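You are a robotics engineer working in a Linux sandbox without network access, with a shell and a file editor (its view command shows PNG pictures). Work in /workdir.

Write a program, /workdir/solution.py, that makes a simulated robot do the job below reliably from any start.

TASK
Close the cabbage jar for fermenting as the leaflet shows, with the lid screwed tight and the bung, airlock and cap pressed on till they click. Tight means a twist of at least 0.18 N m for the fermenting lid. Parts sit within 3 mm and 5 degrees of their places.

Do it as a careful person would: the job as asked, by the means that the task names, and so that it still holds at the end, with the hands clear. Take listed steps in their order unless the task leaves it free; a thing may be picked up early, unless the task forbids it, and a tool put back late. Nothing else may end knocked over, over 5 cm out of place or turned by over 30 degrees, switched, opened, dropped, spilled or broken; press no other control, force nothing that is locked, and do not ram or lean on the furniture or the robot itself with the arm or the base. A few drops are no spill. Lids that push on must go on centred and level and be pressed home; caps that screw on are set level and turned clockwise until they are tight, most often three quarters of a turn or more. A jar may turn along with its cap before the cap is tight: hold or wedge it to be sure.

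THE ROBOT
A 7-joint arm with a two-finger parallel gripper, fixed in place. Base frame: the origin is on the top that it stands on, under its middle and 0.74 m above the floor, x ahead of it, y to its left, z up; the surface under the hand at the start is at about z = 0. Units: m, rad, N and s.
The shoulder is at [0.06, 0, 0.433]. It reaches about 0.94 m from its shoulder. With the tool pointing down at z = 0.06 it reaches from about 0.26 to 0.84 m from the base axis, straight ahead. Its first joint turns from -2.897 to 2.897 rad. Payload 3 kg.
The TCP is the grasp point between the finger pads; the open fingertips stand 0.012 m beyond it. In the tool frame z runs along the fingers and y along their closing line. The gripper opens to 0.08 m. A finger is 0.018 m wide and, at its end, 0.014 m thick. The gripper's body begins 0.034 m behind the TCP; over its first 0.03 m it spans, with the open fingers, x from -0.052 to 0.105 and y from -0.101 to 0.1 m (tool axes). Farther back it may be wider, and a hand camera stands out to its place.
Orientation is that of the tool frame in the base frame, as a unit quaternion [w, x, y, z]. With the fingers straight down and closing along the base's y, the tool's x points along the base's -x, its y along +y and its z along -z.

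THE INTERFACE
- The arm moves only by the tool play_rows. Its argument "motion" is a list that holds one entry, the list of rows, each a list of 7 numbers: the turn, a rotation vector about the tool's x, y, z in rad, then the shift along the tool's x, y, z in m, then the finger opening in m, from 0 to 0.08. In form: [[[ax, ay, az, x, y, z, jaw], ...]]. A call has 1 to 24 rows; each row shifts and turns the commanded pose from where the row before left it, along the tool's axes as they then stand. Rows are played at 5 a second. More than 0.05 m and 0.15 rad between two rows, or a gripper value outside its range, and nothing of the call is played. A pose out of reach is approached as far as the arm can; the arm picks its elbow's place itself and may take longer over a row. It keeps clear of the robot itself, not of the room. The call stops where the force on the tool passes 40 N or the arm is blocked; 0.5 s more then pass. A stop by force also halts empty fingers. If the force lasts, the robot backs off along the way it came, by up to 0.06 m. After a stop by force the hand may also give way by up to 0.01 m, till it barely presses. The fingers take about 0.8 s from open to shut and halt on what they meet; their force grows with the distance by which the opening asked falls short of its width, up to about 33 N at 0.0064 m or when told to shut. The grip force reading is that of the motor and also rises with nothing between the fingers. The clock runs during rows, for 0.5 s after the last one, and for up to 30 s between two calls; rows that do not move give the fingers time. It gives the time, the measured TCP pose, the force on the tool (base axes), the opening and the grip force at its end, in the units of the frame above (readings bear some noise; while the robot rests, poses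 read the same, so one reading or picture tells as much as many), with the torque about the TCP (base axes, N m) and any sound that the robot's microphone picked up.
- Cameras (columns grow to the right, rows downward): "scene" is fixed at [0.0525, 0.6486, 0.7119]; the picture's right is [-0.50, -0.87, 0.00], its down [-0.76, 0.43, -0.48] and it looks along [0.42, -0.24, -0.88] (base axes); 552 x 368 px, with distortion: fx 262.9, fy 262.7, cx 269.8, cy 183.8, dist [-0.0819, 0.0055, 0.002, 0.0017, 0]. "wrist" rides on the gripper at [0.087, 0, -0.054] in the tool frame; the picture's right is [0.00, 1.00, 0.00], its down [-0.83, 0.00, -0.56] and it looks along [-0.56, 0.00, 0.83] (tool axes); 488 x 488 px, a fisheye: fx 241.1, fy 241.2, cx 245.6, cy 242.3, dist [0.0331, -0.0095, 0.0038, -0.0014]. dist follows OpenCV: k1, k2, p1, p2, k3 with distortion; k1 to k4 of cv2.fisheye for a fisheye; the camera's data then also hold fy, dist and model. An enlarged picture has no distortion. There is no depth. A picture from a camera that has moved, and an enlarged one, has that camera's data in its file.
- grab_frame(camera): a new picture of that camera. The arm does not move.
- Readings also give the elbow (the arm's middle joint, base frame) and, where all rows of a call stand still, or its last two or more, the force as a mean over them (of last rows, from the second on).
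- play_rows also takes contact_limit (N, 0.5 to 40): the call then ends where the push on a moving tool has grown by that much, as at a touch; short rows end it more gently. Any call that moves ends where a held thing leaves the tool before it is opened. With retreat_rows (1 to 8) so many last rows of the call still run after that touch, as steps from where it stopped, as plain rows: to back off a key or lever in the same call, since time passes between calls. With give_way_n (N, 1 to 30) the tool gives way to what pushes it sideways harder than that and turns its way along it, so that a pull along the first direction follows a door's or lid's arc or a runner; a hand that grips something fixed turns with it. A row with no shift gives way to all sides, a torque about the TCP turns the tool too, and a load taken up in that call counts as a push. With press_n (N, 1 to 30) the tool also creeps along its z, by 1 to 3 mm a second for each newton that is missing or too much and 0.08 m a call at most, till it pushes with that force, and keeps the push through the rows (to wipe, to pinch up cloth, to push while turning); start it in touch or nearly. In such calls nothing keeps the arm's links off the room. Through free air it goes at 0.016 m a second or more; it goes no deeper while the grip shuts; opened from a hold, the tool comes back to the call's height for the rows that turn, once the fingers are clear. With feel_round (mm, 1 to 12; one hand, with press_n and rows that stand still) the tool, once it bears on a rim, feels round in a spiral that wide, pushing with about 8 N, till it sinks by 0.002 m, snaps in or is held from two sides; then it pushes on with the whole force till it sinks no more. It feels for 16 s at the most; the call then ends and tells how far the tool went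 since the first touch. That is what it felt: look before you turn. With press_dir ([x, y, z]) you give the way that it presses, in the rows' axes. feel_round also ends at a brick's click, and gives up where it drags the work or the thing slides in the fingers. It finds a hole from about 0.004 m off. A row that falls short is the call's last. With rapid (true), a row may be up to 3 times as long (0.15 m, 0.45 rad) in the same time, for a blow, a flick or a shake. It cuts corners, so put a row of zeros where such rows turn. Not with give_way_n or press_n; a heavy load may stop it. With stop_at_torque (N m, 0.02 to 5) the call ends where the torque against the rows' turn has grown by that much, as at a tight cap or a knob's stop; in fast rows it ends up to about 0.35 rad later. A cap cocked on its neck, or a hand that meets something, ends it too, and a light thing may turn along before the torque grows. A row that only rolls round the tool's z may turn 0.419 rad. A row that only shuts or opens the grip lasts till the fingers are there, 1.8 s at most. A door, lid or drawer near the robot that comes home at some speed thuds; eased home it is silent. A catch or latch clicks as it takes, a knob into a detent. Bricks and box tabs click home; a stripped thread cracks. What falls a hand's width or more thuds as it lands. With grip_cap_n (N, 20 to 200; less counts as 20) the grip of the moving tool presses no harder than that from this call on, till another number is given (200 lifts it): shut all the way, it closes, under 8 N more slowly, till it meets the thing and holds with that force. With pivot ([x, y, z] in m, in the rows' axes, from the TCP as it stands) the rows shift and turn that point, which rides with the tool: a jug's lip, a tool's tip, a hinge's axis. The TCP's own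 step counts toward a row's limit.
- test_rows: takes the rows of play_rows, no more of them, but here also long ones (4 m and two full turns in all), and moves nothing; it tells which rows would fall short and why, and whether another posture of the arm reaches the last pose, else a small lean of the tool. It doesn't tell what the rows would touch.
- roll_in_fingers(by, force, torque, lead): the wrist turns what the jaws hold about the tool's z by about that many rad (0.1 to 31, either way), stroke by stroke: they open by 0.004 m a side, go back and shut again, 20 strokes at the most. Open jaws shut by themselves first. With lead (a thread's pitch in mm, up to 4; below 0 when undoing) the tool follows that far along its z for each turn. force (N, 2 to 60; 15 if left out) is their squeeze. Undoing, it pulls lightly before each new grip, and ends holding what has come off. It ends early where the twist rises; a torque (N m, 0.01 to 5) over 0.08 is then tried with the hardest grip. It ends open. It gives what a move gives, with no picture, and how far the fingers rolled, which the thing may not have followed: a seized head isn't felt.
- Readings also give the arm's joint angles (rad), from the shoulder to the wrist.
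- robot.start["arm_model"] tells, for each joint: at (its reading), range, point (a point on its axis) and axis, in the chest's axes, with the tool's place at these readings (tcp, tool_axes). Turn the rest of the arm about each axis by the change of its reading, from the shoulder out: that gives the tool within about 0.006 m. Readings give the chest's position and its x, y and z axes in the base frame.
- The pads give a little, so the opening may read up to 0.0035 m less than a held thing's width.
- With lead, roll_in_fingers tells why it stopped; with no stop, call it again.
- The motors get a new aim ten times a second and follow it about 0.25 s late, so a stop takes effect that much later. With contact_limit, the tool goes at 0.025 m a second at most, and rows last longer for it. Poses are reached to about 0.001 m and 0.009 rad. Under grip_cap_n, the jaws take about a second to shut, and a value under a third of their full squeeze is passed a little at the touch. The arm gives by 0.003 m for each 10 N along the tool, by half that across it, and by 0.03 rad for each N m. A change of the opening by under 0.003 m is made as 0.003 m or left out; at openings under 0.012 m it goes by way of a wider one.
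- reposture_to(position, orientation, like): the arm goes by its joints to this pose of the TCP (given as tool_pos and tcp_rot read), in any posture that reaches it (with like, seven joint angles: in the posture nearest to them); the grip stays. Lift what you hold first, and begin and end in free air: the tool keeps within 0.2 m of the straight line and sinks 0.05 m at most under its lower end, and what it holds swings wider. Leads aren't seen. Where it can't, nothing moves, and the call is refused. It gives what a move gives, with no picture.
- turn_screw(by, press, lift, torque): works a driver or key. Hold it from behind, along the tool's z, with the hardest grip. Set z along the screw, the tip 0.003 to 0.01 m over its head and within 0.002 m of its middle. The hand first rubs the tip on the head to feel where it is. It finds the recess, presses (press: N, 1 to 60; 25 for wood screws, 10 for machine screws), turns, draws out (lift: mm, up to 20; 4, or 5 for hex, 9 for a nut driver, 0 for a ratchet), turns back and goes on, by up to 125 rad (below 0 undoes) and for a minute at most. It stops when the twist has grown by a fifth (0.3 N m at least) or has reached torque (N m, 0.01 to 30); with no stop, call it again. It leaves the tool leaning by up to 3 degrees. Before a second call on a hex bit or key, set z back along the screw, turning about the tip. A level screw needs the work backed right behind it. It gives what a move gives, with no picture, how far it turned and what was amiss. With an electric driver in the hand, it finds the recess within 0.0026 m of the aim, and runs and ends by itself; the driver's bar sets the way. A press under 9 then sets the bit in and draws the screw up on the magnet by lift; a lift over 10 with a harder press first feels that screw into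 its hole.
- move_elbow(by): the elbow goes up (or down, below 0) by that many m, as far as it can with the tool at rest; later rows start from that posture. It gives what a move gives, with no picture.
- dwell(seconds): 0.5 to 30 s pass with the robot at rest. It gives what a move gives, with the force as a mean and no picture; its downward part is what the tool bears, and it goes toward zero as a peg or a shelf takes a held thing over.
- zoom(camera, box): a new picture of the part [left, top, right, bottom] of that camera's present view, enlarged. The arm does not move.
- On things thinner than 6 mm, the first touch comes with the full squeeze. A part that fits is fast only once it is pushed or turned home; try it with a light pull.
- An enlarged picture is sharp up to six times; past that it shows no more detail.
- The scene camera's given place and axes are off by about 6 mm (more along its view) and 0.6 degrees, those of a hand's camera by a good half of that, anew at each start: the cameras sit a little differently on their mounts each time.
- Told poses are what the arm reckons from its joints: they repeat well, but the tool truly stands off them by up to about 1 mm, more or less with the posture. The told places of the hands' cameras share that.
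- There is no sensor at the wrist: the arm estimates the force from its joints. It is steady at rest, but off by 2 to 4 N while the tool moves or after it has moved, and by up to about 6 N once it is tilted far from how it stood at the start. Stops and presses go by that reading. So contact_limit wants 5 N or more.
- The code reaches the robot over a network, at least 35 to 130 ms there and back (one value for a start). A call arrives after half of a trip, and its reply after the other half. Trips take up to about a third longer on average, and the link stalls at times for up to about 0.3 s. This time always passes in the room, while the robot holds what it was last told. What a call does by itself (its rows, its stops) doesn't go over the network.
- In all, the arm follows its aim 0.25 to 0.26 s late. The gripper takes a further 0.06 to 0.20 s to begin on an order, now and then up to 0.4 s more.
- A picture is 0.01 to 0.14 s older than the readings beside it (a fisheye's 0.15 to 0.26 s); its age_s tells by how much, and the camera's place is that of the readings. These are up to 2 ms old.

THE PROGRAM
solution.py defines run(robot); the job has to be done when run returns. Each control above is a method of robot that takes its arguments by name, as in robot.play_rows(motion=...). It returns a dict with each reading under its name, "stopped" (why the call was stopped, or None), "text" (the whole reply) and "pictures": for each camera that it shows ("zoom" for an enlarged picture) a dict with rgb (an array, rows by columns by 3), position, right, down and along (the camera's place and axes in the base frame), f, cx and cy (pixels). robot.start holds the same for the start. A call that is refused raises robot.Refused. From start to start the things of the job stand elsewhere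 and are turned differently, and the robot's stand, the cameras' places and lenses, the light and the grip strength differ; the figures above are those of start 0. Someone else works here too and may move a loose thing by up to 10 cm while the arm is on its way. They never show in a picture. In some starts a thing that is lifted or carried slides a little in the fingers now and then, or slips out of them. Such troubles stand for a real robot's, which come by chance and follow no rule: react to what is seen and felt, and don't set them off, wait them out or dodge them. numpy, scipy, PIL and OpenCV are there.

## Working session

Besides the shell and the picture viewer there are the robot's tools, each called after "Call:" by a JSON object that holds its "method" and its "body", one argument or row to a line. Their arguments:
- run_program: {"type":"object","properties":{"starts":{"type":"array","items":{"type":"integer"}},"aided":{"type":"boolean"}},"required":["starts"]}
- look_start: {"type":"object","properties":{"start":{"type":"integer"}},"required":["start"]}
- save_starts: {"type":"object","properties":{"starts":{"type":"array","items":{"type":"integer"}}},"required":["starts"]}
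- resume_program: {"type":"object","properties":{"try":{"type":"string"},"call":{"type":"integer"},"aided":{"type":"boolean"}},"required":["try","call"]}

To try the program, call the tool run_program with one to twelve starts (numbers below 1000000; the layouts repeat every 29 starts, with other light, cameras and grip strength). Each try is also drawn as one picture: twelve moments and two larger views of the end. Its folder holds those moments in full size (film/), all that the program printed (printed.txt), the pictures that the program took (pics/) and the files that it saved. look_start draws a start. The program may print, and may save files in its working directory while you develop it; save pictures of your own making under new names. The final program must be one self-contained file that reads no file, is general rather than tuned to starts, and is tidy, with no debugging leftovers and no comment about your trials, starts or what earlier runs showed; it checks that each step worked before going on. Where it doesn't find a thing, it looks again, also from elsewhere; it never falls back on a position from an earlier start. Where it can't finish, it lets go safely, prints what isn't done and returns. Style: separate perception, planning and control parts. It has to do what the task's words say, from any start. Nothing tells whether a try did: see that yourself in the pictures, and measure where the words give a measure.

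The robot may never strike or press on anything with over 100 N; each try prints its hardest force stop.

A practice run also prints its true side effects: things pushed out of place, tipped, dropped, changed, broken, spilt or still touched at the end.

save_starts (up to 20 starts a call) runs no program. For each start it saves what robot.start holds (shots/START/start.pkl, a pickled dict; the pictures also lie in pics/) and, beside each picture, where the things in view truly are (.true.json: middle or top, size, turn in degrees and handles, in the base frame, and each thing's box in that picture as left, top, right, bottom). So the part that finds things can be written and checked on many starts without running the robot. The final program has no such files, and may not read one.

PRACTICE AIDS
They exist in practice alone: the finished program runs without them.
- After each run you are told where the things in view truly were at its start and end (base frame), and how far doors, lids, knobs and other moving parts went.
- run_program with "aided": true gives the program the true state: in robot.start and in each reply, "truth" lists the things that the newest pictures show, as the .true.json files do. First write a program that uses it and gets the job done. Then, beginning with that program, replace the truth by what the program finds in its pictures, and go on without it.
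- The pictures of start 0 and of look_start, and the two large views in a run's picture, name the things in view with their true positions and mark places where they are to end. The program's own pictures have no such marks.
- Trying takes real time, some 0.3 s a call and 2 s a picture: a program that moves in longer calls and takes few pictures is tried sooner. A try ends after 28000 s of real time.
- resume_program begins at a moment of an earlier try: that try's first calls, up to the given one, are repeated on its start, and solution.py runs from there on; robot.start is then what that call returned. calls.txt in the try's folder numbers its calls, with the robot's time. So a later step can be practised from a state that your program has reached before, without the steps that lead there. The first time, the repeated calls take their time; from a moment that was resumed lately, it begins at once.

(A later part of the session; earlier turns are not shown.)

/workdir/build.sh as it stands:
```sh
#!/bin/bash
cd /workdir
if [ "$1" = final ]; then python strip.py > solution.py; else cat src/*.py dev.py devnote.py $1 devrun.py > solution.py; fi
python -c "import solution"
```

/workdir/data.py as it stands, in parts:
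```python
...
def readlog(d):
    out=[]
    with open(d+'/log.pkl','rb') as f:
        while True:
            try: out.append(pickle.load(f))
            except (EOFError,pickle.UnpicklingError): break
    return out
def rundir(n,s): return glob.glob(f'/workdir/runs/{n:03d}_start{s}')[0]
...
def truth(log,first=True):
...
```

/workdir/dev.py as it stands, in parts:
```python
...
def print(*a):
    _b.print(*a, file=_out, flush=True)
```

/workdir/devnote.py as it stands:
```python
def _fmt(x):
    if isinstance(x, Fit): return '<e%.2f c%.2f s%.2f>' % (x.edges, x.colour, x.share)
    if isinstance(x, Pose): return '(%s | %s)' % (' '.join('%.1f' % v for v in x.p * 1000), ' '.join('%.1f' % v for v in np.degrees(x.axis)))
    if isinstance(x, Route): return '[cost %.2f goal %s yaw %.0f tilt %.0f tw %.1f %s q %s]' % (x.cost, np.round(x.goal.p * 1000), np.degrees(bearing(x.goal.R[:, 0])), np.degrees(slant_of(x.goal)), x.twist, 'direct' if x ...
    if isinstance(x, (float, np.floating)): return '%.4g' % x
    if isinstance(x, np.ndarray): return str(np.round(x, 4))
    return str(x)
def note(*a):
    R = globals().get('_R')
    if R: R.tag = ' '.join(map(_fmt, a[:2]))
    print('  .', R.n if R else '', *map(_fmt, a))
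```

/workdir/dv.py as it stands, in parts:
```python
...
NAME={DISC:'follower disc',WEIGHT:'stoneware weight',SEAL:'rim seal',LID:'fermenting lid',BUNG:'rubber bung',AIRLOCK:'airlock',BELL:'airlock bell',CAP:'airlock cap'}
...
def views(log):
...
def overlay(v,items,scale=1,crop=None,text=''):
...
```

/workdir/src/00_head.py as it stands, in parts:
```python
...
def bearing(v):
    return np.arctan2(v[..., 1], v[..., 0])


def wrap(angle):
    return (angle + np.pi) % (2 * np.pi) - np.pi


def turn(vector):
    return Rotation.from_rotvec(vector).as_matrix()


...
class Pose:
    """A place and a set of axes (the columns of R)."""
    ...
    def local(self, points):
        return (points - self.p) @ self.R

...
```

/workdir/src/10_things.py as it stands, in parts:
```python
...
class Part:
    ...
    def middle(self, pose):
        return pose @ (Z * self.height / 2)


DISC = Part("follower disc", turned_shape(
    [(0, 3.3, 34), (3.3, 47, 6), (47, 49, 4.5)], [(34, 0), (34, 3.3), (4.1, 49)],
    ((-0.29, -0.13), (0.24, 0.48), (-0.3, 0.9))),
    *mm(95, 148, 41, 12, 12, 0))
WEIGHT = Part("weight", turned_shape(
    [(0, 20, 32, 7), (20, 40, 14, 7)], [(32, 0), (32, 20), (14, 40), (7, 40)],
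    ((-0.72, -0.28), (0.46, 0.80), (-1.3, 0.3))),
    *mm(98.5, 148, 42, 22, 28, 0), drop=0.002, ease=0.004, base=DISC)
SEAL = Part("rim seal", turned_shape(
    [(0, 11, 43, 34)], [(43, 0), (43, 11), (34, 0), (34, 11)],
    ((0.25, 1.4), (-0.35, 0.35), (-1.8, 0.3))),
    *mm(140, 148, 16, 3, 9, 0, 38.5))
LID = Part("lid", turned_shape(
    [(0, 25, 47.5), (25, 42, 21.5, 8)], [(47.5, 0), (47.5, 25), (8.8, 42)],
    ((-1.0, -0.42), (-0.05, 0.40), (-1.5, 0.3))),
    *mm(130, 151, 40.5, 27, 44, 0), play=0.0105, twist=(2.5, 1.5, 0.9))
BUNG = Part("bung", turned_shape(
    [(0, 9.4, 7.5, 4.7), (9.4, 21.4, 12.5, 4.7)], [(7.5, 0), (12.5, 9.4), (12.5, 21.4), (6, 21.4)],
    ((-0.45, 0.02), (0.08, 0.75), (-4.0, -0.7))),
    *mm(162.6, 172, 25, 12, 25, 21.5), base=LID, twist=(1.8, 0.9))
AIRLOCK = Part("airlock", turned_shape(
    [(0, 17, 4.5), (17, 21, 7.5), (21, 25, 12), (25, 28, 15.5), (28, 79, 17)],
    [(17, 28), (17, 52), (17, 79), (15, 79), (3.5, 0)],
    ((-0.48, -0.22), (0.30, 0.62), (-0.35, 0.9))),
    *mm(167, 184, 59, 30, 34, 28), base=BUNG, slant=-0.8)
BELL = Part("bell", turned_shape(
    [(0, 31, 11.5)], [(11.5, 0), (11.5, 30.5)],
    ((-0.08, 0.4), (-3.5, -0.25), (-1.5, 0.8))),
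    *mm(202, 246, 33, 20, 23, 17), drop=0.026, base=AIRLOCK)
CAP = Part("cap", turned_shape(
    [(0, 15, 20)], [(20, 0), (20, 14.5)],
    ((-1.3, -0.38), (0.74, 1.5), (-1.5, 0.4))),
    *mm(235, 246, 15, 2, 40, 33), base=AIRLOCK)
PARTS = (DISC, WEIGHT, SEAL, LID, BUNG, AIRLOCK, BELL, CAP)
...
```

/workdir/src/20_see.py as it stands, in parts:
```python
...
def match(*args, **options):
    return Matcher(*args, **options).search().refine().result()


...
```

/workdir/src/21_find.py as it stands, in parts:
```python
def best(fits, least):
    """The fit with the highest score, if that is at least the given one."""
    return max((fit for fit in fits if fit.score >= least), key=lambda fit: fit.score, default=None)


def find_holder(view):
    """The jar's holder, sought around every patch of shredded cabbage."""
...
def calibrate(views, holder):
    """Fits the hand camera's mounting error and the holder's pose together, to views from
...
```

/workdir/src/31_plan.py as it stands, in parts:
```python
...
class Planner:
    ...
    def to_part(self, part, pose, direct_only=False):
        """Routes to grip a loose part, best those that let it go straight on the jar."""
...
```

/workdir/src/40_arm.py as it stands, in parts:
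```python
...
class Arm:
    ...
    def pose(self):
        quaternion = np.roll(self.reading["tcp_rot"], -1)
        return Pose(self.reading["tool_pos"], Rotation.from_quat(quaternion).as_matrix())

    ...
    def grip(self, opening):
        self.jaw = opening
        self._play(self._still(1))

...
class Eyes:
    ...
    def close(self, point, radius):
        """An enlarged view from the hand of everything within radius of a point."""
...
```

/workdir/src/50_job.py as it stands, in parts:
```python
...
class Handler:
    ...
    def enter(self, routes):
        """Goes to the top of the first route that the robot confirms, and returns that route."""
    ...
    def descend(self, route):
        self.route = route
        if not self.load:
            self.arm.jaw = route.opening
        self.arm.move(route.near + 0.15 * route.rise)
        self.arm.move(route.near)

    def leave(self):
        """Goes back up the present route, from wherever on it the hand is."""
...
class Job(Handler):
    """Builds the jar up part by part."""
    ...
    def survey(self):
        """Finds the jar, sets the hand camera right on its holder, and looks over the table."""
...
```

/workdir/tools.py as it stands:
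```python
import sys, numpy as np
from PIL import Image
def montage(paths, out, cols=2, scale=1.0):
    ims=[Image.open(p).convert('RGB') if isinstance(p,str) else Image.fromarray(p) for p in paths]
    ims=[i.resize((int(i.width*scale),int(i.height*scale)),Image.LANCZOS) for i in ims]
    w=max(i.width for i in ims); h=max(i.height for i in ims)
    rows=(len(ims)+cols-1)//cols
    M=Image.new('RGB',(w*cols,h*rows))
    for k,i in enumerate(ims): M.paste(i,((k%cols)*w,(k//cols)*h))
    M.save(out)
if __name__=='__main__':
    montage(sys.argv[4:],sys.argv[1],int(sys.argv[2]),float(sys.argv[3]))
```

```bash
cd /workdir; cat dev.py devnote.py devrun.py dv.py data.py sh.py; cat runs/034*/dev.txt; ls runs/034*/ ; ls runs
```

```text
# ---- development logging (not part of the final program)
import pickle as _pickle, time as _time
class Logged:
    def __init__(s, robot):
        s._r = robot; s.start = robot.start; s.Refused = robot.Refused; s.log = [('start', {}, robot.start, '')]; s.T = {}; s.tag = ''; s.n = 0
        s._upd(robot.start); s._f = open('log.pkl', 'wb'); _pickle.dump(s.log[0], s._f)
    def _upd(s, r):
        for t in r.get('truth') or []: s.T[t['name']] = t
    def __getattr__(s, name):
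        fn = getattr(s._r, name)
        def call(**k):
            s.n += 1
            try: r = fn(**k)
            except s.Refused as e:
                _pickle.dump((name, k, 'REFUSED ' + str(e), s.tag), s._f); s._f.flush(); raise
            s._upd(r); _pickle.dump((name, k, r, s.tag), s._f); s._f.flush()
            return r
        return call
_out = open('dev.txt', 'w')
import builtins as _b
def print(*a):
    _b.print(*a, file=_out, flush=True)


def _fmt(x):
    if isinstance(x, Fit): return '<e%.2f c%.2f s%.2f>' % (x.edges, x.colour, x.share)
    if isinstance(x, Pose): return '(%s | %s)' % (' '.join('%.1f' % v for v in x.p * 1000), ' '.join('%.1f' % v for v in np.degrees(x.axis)))
    if isinstance(x, Route): return '[cost %.2f goal %s yaw %.0f tilt %.0f tw %.1f %s q %s]' % (x.cost, np.round(x.goal.p * 1000), np.degrees(bearing(x.goal.R[:, 0])), np.degrees(slant_of(x.goal)), x.twist, 'direct' if x.direct else 'REGRIP', np.round(x.posture, 1))
    if isinstance(x, (float, np.floating)): return '%.4g' % x
    if isinstance(x, np.ndarray): return str(np.round(x, 4))
    return str(x)
def note(*a):
    R = globals().get('_R')
    if R: R.tag = ' '.join(map(_fmt, a[:2]))
    print('  .', R.n if R else '', *map(_fmt, a))

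_run = run
def run(robot):
    import traceback, time
    robot = Logged(robot)
    globals()['_R'] = robot
    try: _run(robot)
    except Exception:
        print(traceback.format_exc()); _b.print('CRASH', traceback.format_exc()[-600:])
    _b.print(*[l.strip() for l in open('dev.txt') if not l.startswith('  .')][-6:], sep='\n')
import importlib,subprocess,sys,glob,numpy as np,cv2,time
from data import *
from tools import montage
import os,tempfile; _d=tempfile.mkdtemp(dir='/workdir/tmp',prefix='lib'); import atexit,shutil; atexit.register(shutil.rmtree,_d)
open(_d+'/lib.py','w').write(''.join(open(f).read() for f in sorted(glob.glob('/workdir/src/*.py')))+open('/workdir/devnote.py').read())
sys.path.insert(0,_d)
import lib as S
from lib import *
NAME={DISC:'follower disc',WEIGHT:'stoneware weight',SEAL:'rim seal',LID:'fermenting lid',BUNG:'rubber bung',AIRLOCK:'airlock',BELL:'airlock bell',CAP:'airlock cap'}
def toolpose(r): return Pose(r['tool_pos'],Rotation.from_quat(np.roll(r['tcp_rot'],-1)).as_matrix())
def views(log):
    cams={'wrist':Camera(),'scene':Camera()}; out=[]; last=None
    for name,k,r,tag in log:
        if not isinstance(r,dict): continue
        if 'tool_pos' in r: last=r
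        for cam,p in (r.get('pictures') or {}).items():
            c=k.get('camera',cam); t=toolpose(last)
            hand=[s.moved(t) for s in (HAND_BODY[:2] if c=='wrist' else HAND_BODY)+fingers(last['opening'])]
            v=View(p,cams[c],hand); v.tag=tag; v.cam=c; v.zoom=cam=='zoom'; v.tool=t; v.opening=last['opening']; v.truth={t['name']:t for t in r.get('truth') or []}
            if not v.zoom: v.learn_wood()
            out.append(v)
    return out
def overlay(v,items,scale=1,crop=None,text=''):
    im=v.rgb.copy(); o=np.zeros(2)
    if crop is not None:
        c=v.project(crop[0]); h=crop[1]/v.pixel_size(crop[0]); scale=crop[2]/(2*h); o=c-h
        im=cv2.warpAffine(im,np.array([[scale,0,-o[0]*scale],[0,scale,-o[1]*scale]]),(crop[2],crop[2]),flags=cv2.INTER_CUBIC)
    elif scale!=1: im=cv2.warpAffine(im,np.array([[scale,0,0],[0,scale,0.]]),tuple((v.size*scale).astype(int).tolist()),flags=cv2.INTER_CUBIC)
    for it in items:
        ol=Outline(v,*it)
        for p,b in zip(ol.pixels,ol.border): cv2.circle(im,tuple(np.round((p-o)*scale).astype(int).tolist()),1,(255,0,255) if b else (0,255,255),-1)
    if text: cv2.putText(im,text,(3,14),0,0.45,(255,255,255),3); cv2.putText(im,text,(3,14),0,0.45,(0,0,0),1)
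    return im
import pickle,glob,numpy as np
def readlog(d):
    out=[]
    with open(d+'/log.pkl','rb') as f:
        while True:
            try: out.append(pickle.load(f))
            except (EOFError,pickle.UnpicklingError): break
    return out
def rundir(n,s): return glob.glob(f'/workdir/runs/{n:03d}_start{s}')[0]
def survey(s): return readlog(rundir(32 if s<8 else 33,s))
def pictures(log):
    out=[]
    for name,k,r,tag in log:
        if isinstance(r,dict):
            for cam,p in (r.get('pictures') or {}).items(): out.append(dict(tag=tag,cam=k.get('camera',cam),zoom=cam=='zoom',pic=p,reply=r,truth={t['name']:t for t in r.get('truth') or []}))
    return out
def truth(log,first=True):
    T={}
    for name,k,r,tag in log:
        if isinstance(r,dict):
            for t in r.get('truth') or []:
                if first: T.setdefault(t['name'],t)
                else: T[t['name']]=t
    return T
# usage: sh.py RUN START call[,call..] [scale] : montage of the pictures taken at these calls (or 'z' for all zooms, 'w' all wide)
import sys,cv2,numpy as np
from data import *
from tools import montage
log=readlog(rundir(int(sys.argv[1]),sys.argv[2])); ims=[]; sel=sys.argv[3]
lo,hi=(map(int,sel[1:].split('-')) if sel[0] in 'zwa' and len(sel)>1 else (0,9999))
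for i,(n,k,r,tag) in enumerate(log):
    if isinstance(r,dict) and r.get('pictures') and ((sel[0] in 'za' and n=='zoom' or sel[0] in 'wa' and n=='grab_frame') and lo<=i<=hi or str(i) in sel.split(',')):
        im=list(r['pictures'].values())[0]['rgb'].copy(); cv2.putText(im,str(i),(5,25),0,0.9,(255,255,255),4); cv2.putText(im,str(i),(5,25),0,0.9,(0,0,0),2); ims.append(im)
sc=float(sys.argv[4]) if len(sys.argv)>4 else 0.7
montage(ims,'tmp/m1.png',min(len(ims),int(1900/(ims[0].shape[1]*sc))),sc)
  . 0 route [cost 0.42 goal [474.  70. 400.] yaw -170 tilt 13 tw 0.0 direct q [ 0.2 -0.2 -0.   2.4 -0.   1.2 -0. ]]
  . 3 route [cost 0.42 goal [ 580. -180.  400.] yaw 161 tilt 13 tw 0.0 direct q [-0.3  0.2 -0.   1.9 -0.   1.3 -0. ]]
  . 6 route [cost 0.42 goal [-198. -331.  400.] yaw 52 tilt 13 tw 0.0 direct q [-2.2 -0.2 -0.   2.4 -0.   1.2 -0. ]]
  . 10 route [cost 0.42 goal [  55. -420.  400.] yaw 89 tilt 13 tw 0.0 direct q [-1.6 -0.2 -0.   2.4 -0.   1.2 -0. ]]
  . 13 route [cost 0.42 goal [ 310. -338.  400.] yaw 127 tilt 13 tw 0.0 direct q [-0.9 -0.2 -0.   2.4 -0.   1.2 -0. ]]
  . 16 route [cost 0.47 goal [ 363. -250.  343.] yaw -135 tilt 0 tw 0.0 direct q [-0.7 -0.3 -0.   2.7 -0.   0.8 -1.5]]
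  . 19 route [cost 0.47 goal [ 363. -250.  343.] yaw 135 tilt 0 tw 0.0 direct q [-0.7 -0.3 -0.   2.7 -0.   0.8  0.1]]
  . 22 route [cost 0.47 goal [ 363. -250.  343.] yaw 45 tilt 0 tw 0.0 direct q [-0.7 -0.3 -0.   2.7 -0.   0.8  1.7]]
  . 25 holder (360.0 -255.2 0.4 | 0.0 0.0 57.3) [ 0.0024  0.0004  0.0044 -0.0025 -0.0004 -0.0013]
  . 25 ===== follower disc
  . 25 route [cost 0.90 goal [ 486. -355.   41.] yaw 105 tilt 0 tw 0.0 direct q [-0.7  0.1 -0.   2.2  0.   0.9  0.6]]
  . 33 close look follower disc <e0.34 c0.61 s1.00>
  . 33 correction 0.003722 0 0.02729
  . 37 gripped follower disc 0.0114 42.8 [-0.0003  0.0001  0.    ]
follower disc: the hand did not get where it was sent (stopped in row 4: the held thing left the tool; the commanded pose is now the measured one)
  . 40 route [cost 0.47 goal [ 360. -255.  343.] yaw -135 tilt 0 tw 0.0 direct q [-0.7 -0.3 -0.   2.7 -0.   0.8 -1.5]]
  . 43 route [cost 0.47 goal [ 360. -255.  343.] yaw 45 tilt 0 tw 0.0 direct q [-0.7 -0.3 -0.   2.7 -0.   0.8  1.7]]
  . 46 on jar follower disc <e0.15 c0.00 s1.00> (1.4 1.0 -0.8 | -0.1 0.1 57.3)
  . 46 on jar, wider follower disc <e0.29 c0.00 s0.98> (-4.4 -4.3 61.4 | 1.9 2.1 57.2)
  . 46 route [cost 0.42 goal [ 382. -269.  400.] yaw 140 tilt 13 tw 0.0 direct q [-0.7 -0.2 -0.   2.4 -0.   1.2 -0. ]]
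  . 49 route [cost 0.79 goal [ 494. -351.   41.] yaw 105 tilt 0 tw 0.0 direct q [-0.7  0.1 -0.   2.1  0.   0.9  0.6]]
  . 57 close look follower disc <e0.55 c0.58 s1.00>
  . 57 correction 0.002525 0 0.03568
  . 61 gripped follower disc 0.011 42.8 [-0.0003 -0.0007 -0.0002]
  . 63 route [cost 0.51 goal [ 360. -255.  136.] yaw -60 tilt 0 tw 0.0 direct q [-0.7 -0.4 -0.   2.6 -0.   0.9 -2.8]]
  . 69 in hand follower disc <e0.82 c0.77 s0.75> (2.4 -0.0 37.5 | 1.1 -0.1 -57.3) (0.0 0.0 41.0 | 0.0 0.0 -57.3)
  . 72 at mouth [-0.      0.0004  0.0553] 0.009134
  . 73 lowered [0.0008 0.0002 0.0039] [0.4, 1.6, -1.3] False
  . 76 route [cost 0.47 goal [ 360. -255.  343.] yaw -135 tilt 0 tw 0.0 direct q [-0.7 -0.3 -0.   2.7 -0.   0.8 -1.5]]
  . 79 route [cost 0.47 goal [ 360. -255.  343.] yaw 45 tilt 0 tw 0.0 direct q [-0.7 -0.3 -0.   2.7 -0.   0.8  1.7]]
  . 82 on jar follower disc <e0.58 c0.87 s1.00> (-1.3 2.3 0.5 | 0.3 0.5 57.3)
  . 82 ===== weight
  . 82 route [cost 0.68 goal [ 778. -138.   42.] yaw -120 tilt 0 tw 0.0 direct q [-0.2  0.7  0.   1.3  0.   1.1 -1.2]]
  . 91 close look weight <e0.39 c0.66 s1.00>
  . 91 correction 0.001207 0 0.05
  . 95 gripped weight 0.0266 43.2 [-0.0003 -0.0002  0.0001]
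  . 97 route [cost 0.52 goal [ 359. -252.  143.] yaw -60 tilt 0 tw 0.0 direct q [-0.7 -0.4 -0.   2.7 -0.   0.9 -2.8]]
  . 104 in hand weight <e0.97 c0.55 s0.79> (2.9 -0.1 39.4 | 0.2 -0.2 -57.3) (0.0 0.0 42.0 | 0.0 0.0 -57.3)
  . 107 at mouth [ 0.0005 -0.0001  0.0501] 0.00678
  . 108 lowered [ 0.0004 -0.0011  0.028 ] [2.7, -3.3, -1.9] False
  . 109 lowered [-0.0008  0.0009  0.003 ] [0.4, -1.3, -3.4] False
  . 112 route [cost 0.47 goal [ 360. -255.  343.] yaw -135 tilt 0 tw 0.0 direct q [-0.7 -0.3 -0.   2.7 -0.   0.8 -1.5]]
  . 115 route [cost 0.47 goal [ 360. -255.  343.] yaw 45 tilt 0 tw 0.0 direct q [-0.7 -0.3 -0.   2.7 -0.   0.8  1.7]]
  . 118 on jar weight <e0.63 c0.77 s1.00> (-2.7 2.4 0.6 | 0.0 1.2 57.3)
weight: the weight does not sit right
weight: the hand finds no clear way
weight: the hand finds no clear way
weight: the hand finds no clear way
weight: the hand finds no clear way
Stopped: the weight could not be put on. Not done: weight, rim seal, lid, bung, airlock, bell, cap.
calls.txt
dev.txt
film
film.png
log.pkl
pics
printed.txt
solution.py
002_start0
003_start0
004_start0
005_start0
006_start13
007_start13
008_start13
009_start13
010_start13
011_start13
012_start13
013_start13
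014_start13
015_start13
016_start13
017_start13
018_start13
019_start13
020_start13
021_start13
022_start13
023_start13
024_start13
025_start13
026_start13
027_start13
028_start13
029_start13
030_start13
031_start13
032_start0
032_start1
032_start2
032_start3
032_start4
032_start5
032_start6
032_start7
033_start10
033_start11
033_start12
033_start13
033_start14
033_start8
033_start9
034_start13
```

```bash
cd /workdir; cat t6.py | head -60; python - <<'E'
from dv import *
log=survey(13)
for v in views(log): print(v.tag,v.cam,v.zoom,np.round(v.tool.p,3),np.round(v.focal,1),v.size, v.opening)
E
```

```text
from dv import *
def err(p,t,sym): return np.round((p.p-flat(t['centre']))*1000,1)[:2],round(np.degrees(wrap((bearing(p.R[:,0])-np.radians(t['yaw']))*sym)/sym),1)
for s in map(int,sys.argv[1:]):
    log=survey(s); V=views(log); T=truth(log)
    wide=[v for v in V if v.cam=='wrist' and not v.zoom]
    h=best([f for f in [find_holder(v) for v in wide[:4]] if f],0).pose
    zs=[v for v in V if v.zoom]
    if zs: h=calibrate(zs,h)
    tab=TableTop()
    for v in wide: tab.add(v)
    L=find_leaflet(wide,tab)
    t0=time.time(); bs=[find_block(v) for v in wide]; print('==',s,'leaflet',L and err(L,T['leaflet'],2),'block',[(round(float(b.edges),2),int(1000*norm(b.pose.p-flat(T['drying block']['centre'])))) for b in bs if b],round(time.time()-t0,1))
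    scr=LEAFLET.at(L)+GLASS.at(h)+HOLDER.at(h)+[Box((-.195,-.125,.075),(.143,.22,.1))]
    t0=time.time(); out=[]
    for p in PARTS:
        fs=sorted(locate(wide,p,scr),key=lambda f:-f.score)
        out.append(p.name[-4:]+' '+','.join('%.2f@%d'%(f.score,1000*norm(flat(p.middle(f.pose)-T[NAME[p]]['centre']))) for f in fs[:3]))
    print(' | '.join(out),round(time.time()-t0,1))
 scene False [0.473 0.106 0.313] [289.2 288.9] [552 368] 0.0802
 wrist False [0.473 0.106 0.313] [241.1 241.2] [488 488] 0.0802
tour 55 wrist False [0.476 0.058 0.38 ] [241.1 241.2] [488 488] 0.0802
tour 25 wrist False [ 0.57  -0.206  0.38 ] [241.1 241.2] [488 488] 0.0802
tour -10 wrist False [ 0.288 -0.353  0.38 ] [241.1 241.2] [488 488] 0.0802
tour -45 wrist False [ 0.045 -0.42   0.38 ] [241.1 241.2] [488 488] 0.0802
tour -85 wrist False [-0.222 -0.312  0.38 ] [241.1 241.2] [488 488] 0.0802
jar 1 wrist True [ 0.361 -0.255  0.3  ] [456.9 456.9] [488 488] 0.0802
jar 1 wrist False [ 0.361 -0.255  0.3  ] [241.1 241.2] [488 488] 0.0802
jar 0 wrist True [ 0.36  -0.255  0.3  ] [456.9 456.9] [488 488] 0.0802
jar 0 wrist False [ 0.36  -0.255  0.3  ] [241.1 241.2] [488 488] 0.0802
jar -1 wrist True [ 0.36  -0.255  0.3  ] [456.9 456.9] [488 488] 0.0802
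jar -1 wrist False [ 0.36  -0.255  0.3  ] [241.1 241.2] [488 488] 0.0802
scene scene False [ 0.36  -0.255  0.3  ] [289.2 288.9] [552 368] 0.0802
```

```bash
cd /workdir; cat t5.py t7.py| head -90; cat runs/034*/printed.txt | head -60; cat start0/pics/000_wrist.json; ls runs/034*/pics | head -50
```

```text
from dv import *
ims=[]
for s in (12,1,11):
    log=survey(s); V=views(log); T=truth(log)
    wide=[v for v in V if v.cam=='wrist' and not v.zoom]
    tab=TableTop()
    for v in wide: tab.add(v)
    ims.append(cv2.resize((np.repeat(tab.wood[...,None],3,2)*255).astype(np.uint8),(488,488))[::-1].copy())
    for v in wide:
        if v.tag in('tour -10','tour -45','tour -85'): ims.append(v.rgb)
montage(ims,'tmp/m1.png',4,0.8)
from dv import *
log=survey(0); st=log[0][2]; k=Kinematics(st)
print(np.round(k.low,2),np.round(k.high,2)); print(np.round(k.points,3)); print(np.round(k.axes,2)); print(k.tool.p, np.round(k.rest,2))
print(hand_down(0,0.3).round(2))
print([ (n,r['text']) for n,kk,r,t in log if isinstance(r,dict)][2])
print({a:b for a,b in [r for n,kk,r,t in log if n=='zoom'][0].items() if a not in('pictures','truth')})
weight: the weight does not sit right
weight: the hand finds no clear way
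weight: the hand finds no clear way
weight: the hand finds no clear way
weight: the hand finds no clear way
Stopped: the weight could not be put on. Not done: weight, rim seal, lid, bung, airlock, bell, cap.
{"position": [0.2962, 0.391, 0.4499], "right": [0.002, 1.0, -0.0015], "down": [0.8267, -0.0008, 0.5628], "along": [0.5627, -0.0024, -0.8267], "f": 241.1, "cx": 245.6, "cy": 242.3, "fy": 241.2, "dist": [0.0331, -0.0095, 0.0038, -0.0014], "model": "fisheye", "age_s": 0.193}000_scene.json
000_scene.png
000_wrist.json
000_wrist.png
003_wrist.json
003_wrist.png
007_wrist.json
007_wrist.png
012_wrist.json
012_wrist.png
015_wrist.json
015_wrist.png
019_wrist.json
019_wrist.png
023_zoom.json
023_zoom.png
027_zoom.json
027_zoom.png
030_zoom.json
030_zoom.png
035_wrist.json
035_wrist.png
040_zoom.json
040_zoom.png
052_zoom.json
052_zoom.png
056_zoom.json
056_zoom.png
060_wrist.json
060_wrist.png
065_wrist.json
065_wrist.png
069_zoom.json
069_zoom.png
084_zoom.json
084_zoom.png
096_zoom.json
096_zoom.png
100_zoom.json
100_zoom.png
106_wrist.json
106_wrist.png
110_zoom.json
110_zoom.png
125_zoom.json
125_zoom.png
138_zoom.json
138_zoom.png
142_zoom.json
142_zoom.png
```

```bash
cd /workdir; cat > t13.py <<'E'
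from dv import *
E=[]
for s in range(15):
    log=survey(s); V=views(log); T=truth(log)
    wide=[v for v in V if v.cam=='wrist' and not v.zoom]
    h=best([f for f in [find_holder(v) for v in wide[:4]] if f],0).pose
    zs=[v for v in V if v.zoom]
    if not zs: continue
    h=calibrate(zs,h); e=zs[0].camera.error
    print(s,np.round(e[:3]*1000,1),np.round(np.degrees(e[3:]),2),np.round(h.p*1000,1),np.round(np.array(T['cabbage jar']['centre'])*1000))
    E.append(e)
print(np.mean(E,0),np.std(E,0))
E
python t13.py; python sh.py 34 13 z 0.6
```

```text
0 [4.6 0.2 1.5] [-0.18  0.15  0.03] [2.559e+02 4.592e+02 2.000e-01] [255. 460.  79.]
1 [ 1.2  0.7 -4.2] [-0.12  0.09  0.05] [435.4 215.3  -0.5] [435. 216.  79.]
2 [-0.4  0.2  1. ] [-0.15 -0.11 -0.07] [3.644e+02 2.900e+00 2.000e-01] [364.   4.  79.]
3 [-1.6 -1.2  5. ] [-0.13  0.05  0.05] [504.8 144.2   0.8] [506. 145.  79.]
4 [ 0.1 -2.8 -3.1] [ 0.02 -0.09 -0.08] [ 2.557e+02  2.605e+02 -1.000e-01] [255. 260.  79.]
5 [-0.2  0.5  0.9] [-0.39  0.22  0.11] [ 1.092e+02 -3.998e+02  1.000e-01] [ 110. -400.   79.]
6 [-0.2 -4.9 -2. ] [ 0.04 -0.13 -0.07] [399.8  39.1  -0. ] [400.  39.  79.]
7 [ 2.3 -0.2 -1. ] [-0.1   0.04  0.01] [ 4.350e+02  1.443e+02 -2.000e-01] [435. 145.  79.]
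8 [-0.6  0.8 -0.9] [-0.25  0.14  0.12] [ 5.062e+02  2.159e+02 -3.000e-01] [506. 216.  79.]
9 [-0.   0.9 -3.6] [-0.13  0.19  0.1 ] [434.8  73.8  -0.5] [435.  74.  79.]
11 [-1.   1.2 -2.4] [-0.15 -0.23 -0.09] [ 5.099e+02 -1.051e+02 -5.000e-01] [ 510. -105.   79.]
12 [ 0.1 -1.6  2.8] [-0.09 -0.08 -0.06] [435.  215.4   0.6] [435. 216.  79.]
13 [2.6 0.2 5.1] [-0.12 -0.04 -0.07] [ 3.602e+02 -2.551e+02  3.000e-01] [ 360. -255.   79.]
14 [-0.1  0.2  3.8] [-0.29  0.04  0.04] [5.067e+02 1.452e+02 4.000e-01] [506. 145.  79.]
[ 0.00048237 -0.00041175  0.00021179 -0.00254539  0.00028236  0.00010399] [0.0015924  0.00162964 0.00302004 0.00186048 0.00225345 0.00130943]
```

```bash
cd /workdir; cat > t14.py <<'E'
from dv import *
log=readlog(rundir(34,13)); V=views(log)
T=truth(log)
for k,t in T.items(): print(k,t['centre'],t['size'])
zs=[v for v in V if v.zoom]
cam=zs[0].camera
h=calibrate(zs[:3],Pose((0.36,-0.255,0),turn(Z*np.radians(T['cabbage jar']['yaw']))))
print(cam.error)
ims=[]
def tp(v,part):
    t=v.truth.get(NAME[part]); return Pose(np.array(t['centre'])-Z*t['size'][2]/2)
for i,part in ((3,DISC),(6,DISC),(7,DISC),(10,WEIGHT),(11,WEIGHT)):
    v=zs[i]; p=tp(v,part); print(i,p.p,v.tool.p,v.tool.local(p.p))
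    for sp in ((0.003,0.003,0,0,0,0),(0.003,0.003,0.004,0,0,0)):
        f=match([v],part.shape,p,sp); print('   ',S._fmt(f),np.round((f.pose.p-p.p)*1000,1), np.round(v.tool.local(f.pose.p)*1000,1))
    ims.append(overlay(v,[(part.shape,p)],1.3))
montage(ims,'tmp/m1.png',3,1)
E
python t14.py
```

```text
follower disc [0.487, -0.353, 0.025] [0.068, 0.068, 0.049]
stoneware weight [0.778, -0.138, 0.02] [0.064, 0.064, 0.04]
rim seal [0.526, -0.121, 0.006] [0.086, 0.086, 0.011]
airlock bell [0.191, -0.236, 0.016] [0.023, 0.023, 0.031]
fermenting lid [0.65, -0.352, 0.021] [0.095, 0.095, 0.042]
rubber bung [0.126, -0.364, 0.011] [0.025, 0.025, 0.021]
airlock [0.181, -0.357, 0.017] [0.034, 0.034, 0.079]
airlock cap [-0.069, -0.36, 0.008] [0.04, 0.04, 0.015]
cabbage jar [0.36, -0.255, 0.079] [0.094, 0.094, 0.138]
leaflet [0.346, -0.537, 0.133] [0.42, 0.193, 0.265]
green cabbage [-0.22, -0.59, 0.068] [0.155, 0.147, 0.137]
drying block [0.03, -0.24, 0.011] [0.13, 0.06, 0.022]
kraut mixing bowl [0.89, -0.56, 0.063] [0.26, 0.256, 0.125]
[ 0.00240856  0.00039499  0.00437946 -0.00253496 -0.00037988 -0.00132969]
3 [ 0.487  -0.353   0.0005] [ 0.485  -0.355   0.0963] [0.00122896 0.00283374 0.09579196]
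    <e0.49 c0.76 s1.00> [0.4 0.3 0. ] [ 1.4  3.3 95.8]
    <e0.87 c0.94 s1.00> [-0.1  2.1  2.9] [ 3.3  3.3 92.9]
6 [ 0.494  -0.35    0.0005] [ 0.4936 -0.3521  0.096 ] [0.00196082 0.00066048 0.09550151]
    <e0.50 c0.76 s1.00> [0.4 0.2 0. ] [ 2.1  1.1 95.5]
    <e0.87 c0.95 s1.00> [-0.1  2.1  2.9] [ 4.   1.1 92.6]
7 [ 0.359  -0.255   0.1655] [ 0.3596 -0.2543  0.2062] [0.00037908 0.00082795 0.04070026]
    <e0.45 c0.47 s0.80> [ 2.  -1.6  0. ] [ 2.8 -0.1 40.7]
    <e0.80 c0.76 s0.75> [ 1.8 -1.2  2.5] [ 2.4 -0.1 38.2]
10 [ 0.778 -0.138  0.   ] [ 0.7768 -0.139   0.0966] [-0.00170727 -0.00089275  0.09659342]
    <e0.38 c0.66 s1.00> [-0.1  1.   0. ] [-2.5 -0.3 96.6]
    <e0.91 c0.64 s1.00> [-1.1 -1.3  2.7] [ 0.  -0.6 93.9]
11 [ 0.358 -0.253  0.164] [ 0.358  -0.2526  0.2059] [0.00035764 0.00038704 0.0418986 ]
    <e0.44 c0.43 s0.80> [ 1.1 -0.9  0. ] [ 1.7 -0.1 41.9]
    <e0.97 c0.54 s0.79> [ 1.7 -2.   2.4] [ 3.  -0.1 39.5]
```

View /workdir/tmp/m1.png

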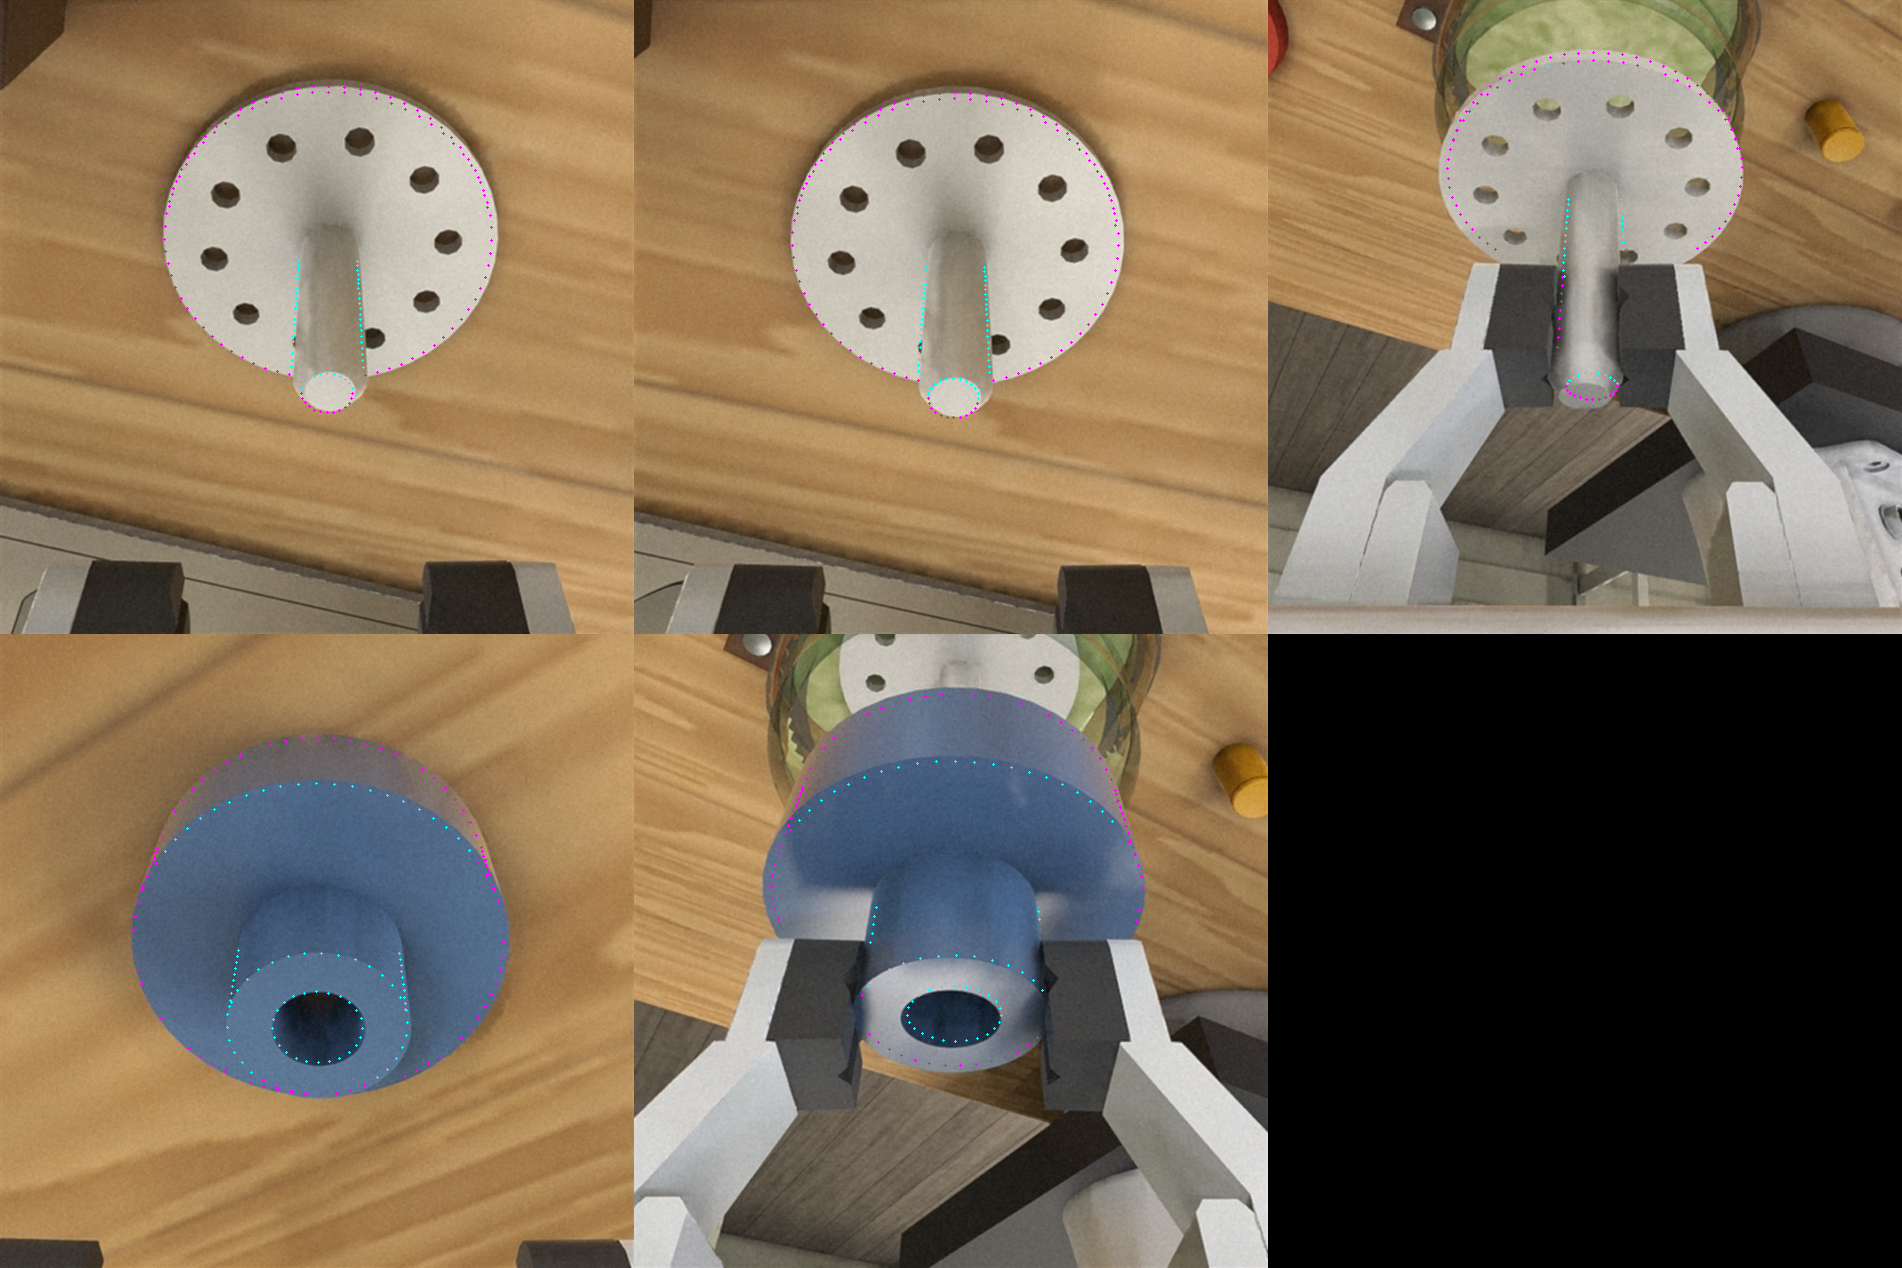

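```bash
cd /workdir; cat > x1.py <<'E'
NAME={DISC:'follower disc',WEIGHT:'stoneware weight',SEAL:'rim seal',LID:'fermenting lid',BUNG:'rubber bung',AIRLOCK:'airlock',BELL:'airlock bell',CAP:'airlock cap'}
def run(robot):
    job=Job(robot); job.survey(); w=job.world
    for op in (0.08,0.04,0.015):
        job.arm.grip(op); note('fingers',op); job.eyes.wide(); job.eyes.close(job.arm.pose.p,0.065 if op>0.05 else 0.045)
    job.arm.grip(0.08)
    for part in PARTS:
        if part not in w.loose: continue
        pose=w.loose[part]; done=[]
        routes=list(itertools.islice(job.planner.to_part(part,pose),60))
        for r in routes:
            yaw=bearing(r.goal.R[:,0])
            if len(done)>=(4 if part in (DISC,WEIGHT) else 2) or any(abs(wrap(yaw-y))<(1.3 if part in (DISC,WEIGHT) else 2.3) for y in done) or r.gap<0.008: continue
            done.append(yaw)
            try:
                r=job.enter([r]); job.descend(r); note('look',part.name); job.eyes.close(part.middle(pose), part.shape.size/2+0.03)
            except Trouble as t: print(t)
    job.leave()
E
./build.sh x1.py
```

```text
(no output)
```

Call:
{"method": "run_program", "body": {
  "starts": [13,0,9,14],
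  "aided": true
}}

```text
start 13: the program ran to its end; ended at 274 s after 172 calls; force stops 0; side effects: none; picture: runs/035_start13/film.png
truly, at the start (base frame, m): follower disc middle [0.487, -0.353, 0.025], turned -88.0 degrees; stoneware weight middle [0.778, -0.138, 0.02], turned -135.0 degrees; rim seal middle [0.526, -0.121, 0.006], turned 115.0 degrees; airlock bell middle [0.191, -0.236, 0.016], turned 126.0 degrees; fermenting lid middle [0.65, -0.352, 0.021], turned 87.0 degrees; rubber bung middle [0.126, -0.364, 0.011], turned -21.0 degrees; airlock middle [0.181, -0.357, 0.017], turned -150.0 degrees; airlock cap middle [-0.069, -0.36, 0.008], turned 46.0 degrees
truly, at the end (base frame, m): follower disc middle [0.487, -0.353, 0.025], turned -88.0 degrees; stoneware weight middle [0.778, -0.138, 0.02], turned -135.0 degrees; rim seal middle [0.526, -0.121, 0.006], turned 115.0 degrees; airlock bell middle [0.191, -0.236, 0.016], turned 126.0 degrees; fermenting lid middle [0.65, -0.352, 0.021], turned 87.0 degrees; rubber bung middle [0.126, -0.364, 0.011], turned -21.0 degrees; airlock middle [0.181, -0.357, 0.017], turned -150.0 degrees; airlock cap middle [-0.069, -0.36, 0.008], turned 46.0 degrees; drying block middle [0.03, -0.24, 0.011], turned -180.0 degrees; green cabbage middle [-0.22, -0.59, 0.068], turned -180.0 degrees; kraut spoon middle [-0.04, -0.63, 0.008], turned -168.0 degrees

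start 0: the program ran to its end; ended at 257 s after 169 calls; force stops 0; side effects: none; picture: runs/035_start0/film.png
truly, at the start (base frame, m): follower disc middle [0.067, 0.604, 0.025], turned 113.0 degrees; stoneware weight middle [0.248, 0.79, 0.02], turned -61.0 degrees; rim seal middle [0.034, 0.787, 0.006], turned 141.0 degrees; airlock bell middle [0.279, 0.345, 0.016], turned 39.0 degrees; fermenting lid middle [0.027, 0.479, 0.021], turned 175.0 degrees; rubber bung middle [0.198, 0.327, 0.011], turned 63.0 degrees; airlock middle [0.394, 0.377, 0.017], turned 112.0 degrees; airlock cap middle [0.408, 0.252, 0.008], turned -145.0 degrees; cabbage jar middle [0.255, 0.46, 0.079], turned -90.0 degrees; leaflet middle [0.588, 0.507, 0.133], turned -86.0 degrees
truly, at the end (base frame, m): follower disc middle [0.067, 0.604, 0.025], turned 113.0 degrees; stoneware weight middle [0.248, 0.79, 0.02], turned -61.0 degrees; rim seal middle [0.034, 0.787, 0.006], turned 141.0 degrees; airlock bell middle [0.279, 0.345, 0.016], turned 39.0 degrees; fermenting lid middle [0.027, 0.479, 0.021], turned 175.0 degrees; rubber bung middle [0.198, 0.327, 0.011], turned 63.0 degrees; airlock middle [0.394, 0.377, 0.017], turned 112.0 degrees; airlock cap middle [0.408, 0.252, 0.008], turned -145.0 degrees; cabbage jar middle [0.255, 0.46, 0.079], turned -90.0 degrees; drying block middle [0.24, 0.13, 0.011], turned -90.0 degrees; leaflet middle [0.588, 0.507, 0.133], turned -86.0 degrees

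start 9: the program ran to its end; ended at 279 s after 170 calls; force stops 0; side effects: none; picture: runs/035_start9/film.png
truly, at the start (base frame, m): follower disc middle [0.537, 0.37, 0.025], turned 4.0 degrees; stoneware weight middle [0.556, 0.212, 0.02], turned 117.0 degrees; rim seal middle [0.726, 0.454, 0.006], turned -74.0 degrees; airlock bell middle [0.229, 0.016, 0.016], turned 22.0 degrees; fermenting lid middle [0.39, 0.235, 0.021], turned -76.0 degrees; rubber bung middle [0.339, 0.125, 0.011], turned -20.0 degrees; airlock middle [0.277, -0.277, 0.017], turned -50.0 degrees; airlock cap middle [0.391, -0.118, 0.008], turned -115.0 degrees
truly, at the end (base frame, m): follower disc middle [0.537, 0.37, 0.025], turned 4.0 degrees; stoneware weight middle [0.556, 0.212, 0.02], turned 117.0 degrees; airlock bell middle [0.229, 0.016, 0.016], turned 22.0 degrees; fermenting lid middle [0.39, 0.235, 0.021], turned -76.0 degrees; rubber bung middle [0.339, 0.125, 0.011], turned -20.0 degrees; airlock middle [0.277, -0.277, 0.017], turned -50.0 degrees; airlock cap middle [0.391, -0.118, 0.008], turned -115.0 degrees; cabbage jar middle [0.435, 0.074, 0.079], turned -135.0 degrees; drying block middle [0.191, -0.148, 0.011], turned -135.0 degrees; leaflet middle [0.666, 0.001, 0.133], turned -145.0 degrees
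the hand finds no clear way

start 14: the program ran to its end; ended at 293 s after 171 calls; force stops 0; side effects: none; picture: runs/035_start14/film.png
truly, at the start (base frame, m): follower disc middle [0.551, 0.291, 0.025], turned 1.0 degrees; stoneware weight middle [0.474, 0.394, 0.02], turned -110.0 degrees; rim seal middle [0.623, 0.544, 0.006], turned 17.0 degrees; airlock bell middle [0.415, 0.047, 0.016], turned 68.0 degrees; fermenting lid middle [0.686, 0.198, 0.021], turned 36.0 degrees; rubber bung middle [0.405, 0.194, 0.011], turned 90.0 degrees; airlock middle [0.262, 0.031, 0.017], turned 57.0 degrees; airlock cap middle [0.375, -0.122, 0.008], turned -101.0 degrees; cabbage jar middle [0.506, 0.145, 0.079], turned -135.0 degrees
truly, at the end (base frame, m): follower disc middle [0.551, 0.291, 0.025], turned 1.0 degrees; stoneware weight middle [0.474, 0.394, 0.02], turned -110.0 degrees; rim seal middle [0.623, 0.544, 0.006], turned 17.0 degrees; airlock bell middle [0.415, 0.047, 0.016], turned 68.0 degrees; fermenting lid middle [0.686, 0.198, 0.021], turned 36.0 degrees; rubber bung middle [0.405, 0.194, 0.011], turned 90.0 degrees; airlock middle [0.262, 0.031, 0.017], turned 57.0 degrees; airlock cap middle [0.375, -0.122, 0.008], turned -101.0 degrees; drying block middle [0.262, -0.078, 0.011], turned -135.0 degrees; cabbage jar middle [0.506, 0.145, 0.079], turned -135.0 degrees
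```

```bash
cd /workdir; grep -v route runs/035_start9/dev.txt; grep -B3 -A2 "no clear" runs/035_start9/dev.txt; python - <<'E'
from dv import *
ims=[]
for s in (13,0):
    V=views(readlog(rundir(35,s)))
    fs=[v for v in V if v.tag.startswith('fingers') and v.zoom]
    ims+=[v.rgb for v in fs]
montage(ims,'tmp/m1.png',3,1.3)
E
```

```text
  . 25 holder (434.8 73.8 -0.6 | 0.0 0.0 57.3) [ 0.0003  0.0012 -0.0039 -0.0019  0.0027  0.0016]
  . 26 fingers 0.08
  . 30 fingers 0.04
  . 34 fingers 0.015
  . 42 look follower disc
  . 49 look follower disc
  . 56 look follower disc
  . 63 look follower disc
  . 70 look weight
  . 77 look weight
  . 84 look weight
  . 91 look weight
  . 98 look rim seal
  . 105 look rim seal
  . 113 look lid
  . 120 look lid
  . 127 look bung
  . 135 look airlock
  . 142 look airlock
  . 148 test_rows would fall short: row 4, 5, 6, 7, 8 (row 4: joint 4, 7 at its end (1 is at the shoulder); short by 0.051 m and 0.0 rad; another posture of the arm reaches the last pose)
the hand finds no clear way
  . 153 look bell
  . 160 look cap
  . 167 look cap
  . 142 look airlock
  . 145 route [cost 2.64 goal [227.  15.  33.] yaw 0 tilt 0 tw 0.0 direct q [-0.8  0.5  1.5  2.2 -0.6  1.  -2. ]]
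  . 148 test_rows would fall short: row 4, 5, 6, 7, 8 (row 4: joint 4, 7 at its end (1 is at the shoulder); short by 0.051 m and 0.0 rad; another posture of the arm reaches the last pose)
the hand finds no clear way
  . 148 route [cost 3.91 goal [227.  15.  36.] yaw 180 tilt 40 tw 0.0 REGRIP q [ 0.1 -0.5 -0.   2.8  0.   1.5  0. ]]
  . 153 look bell
```

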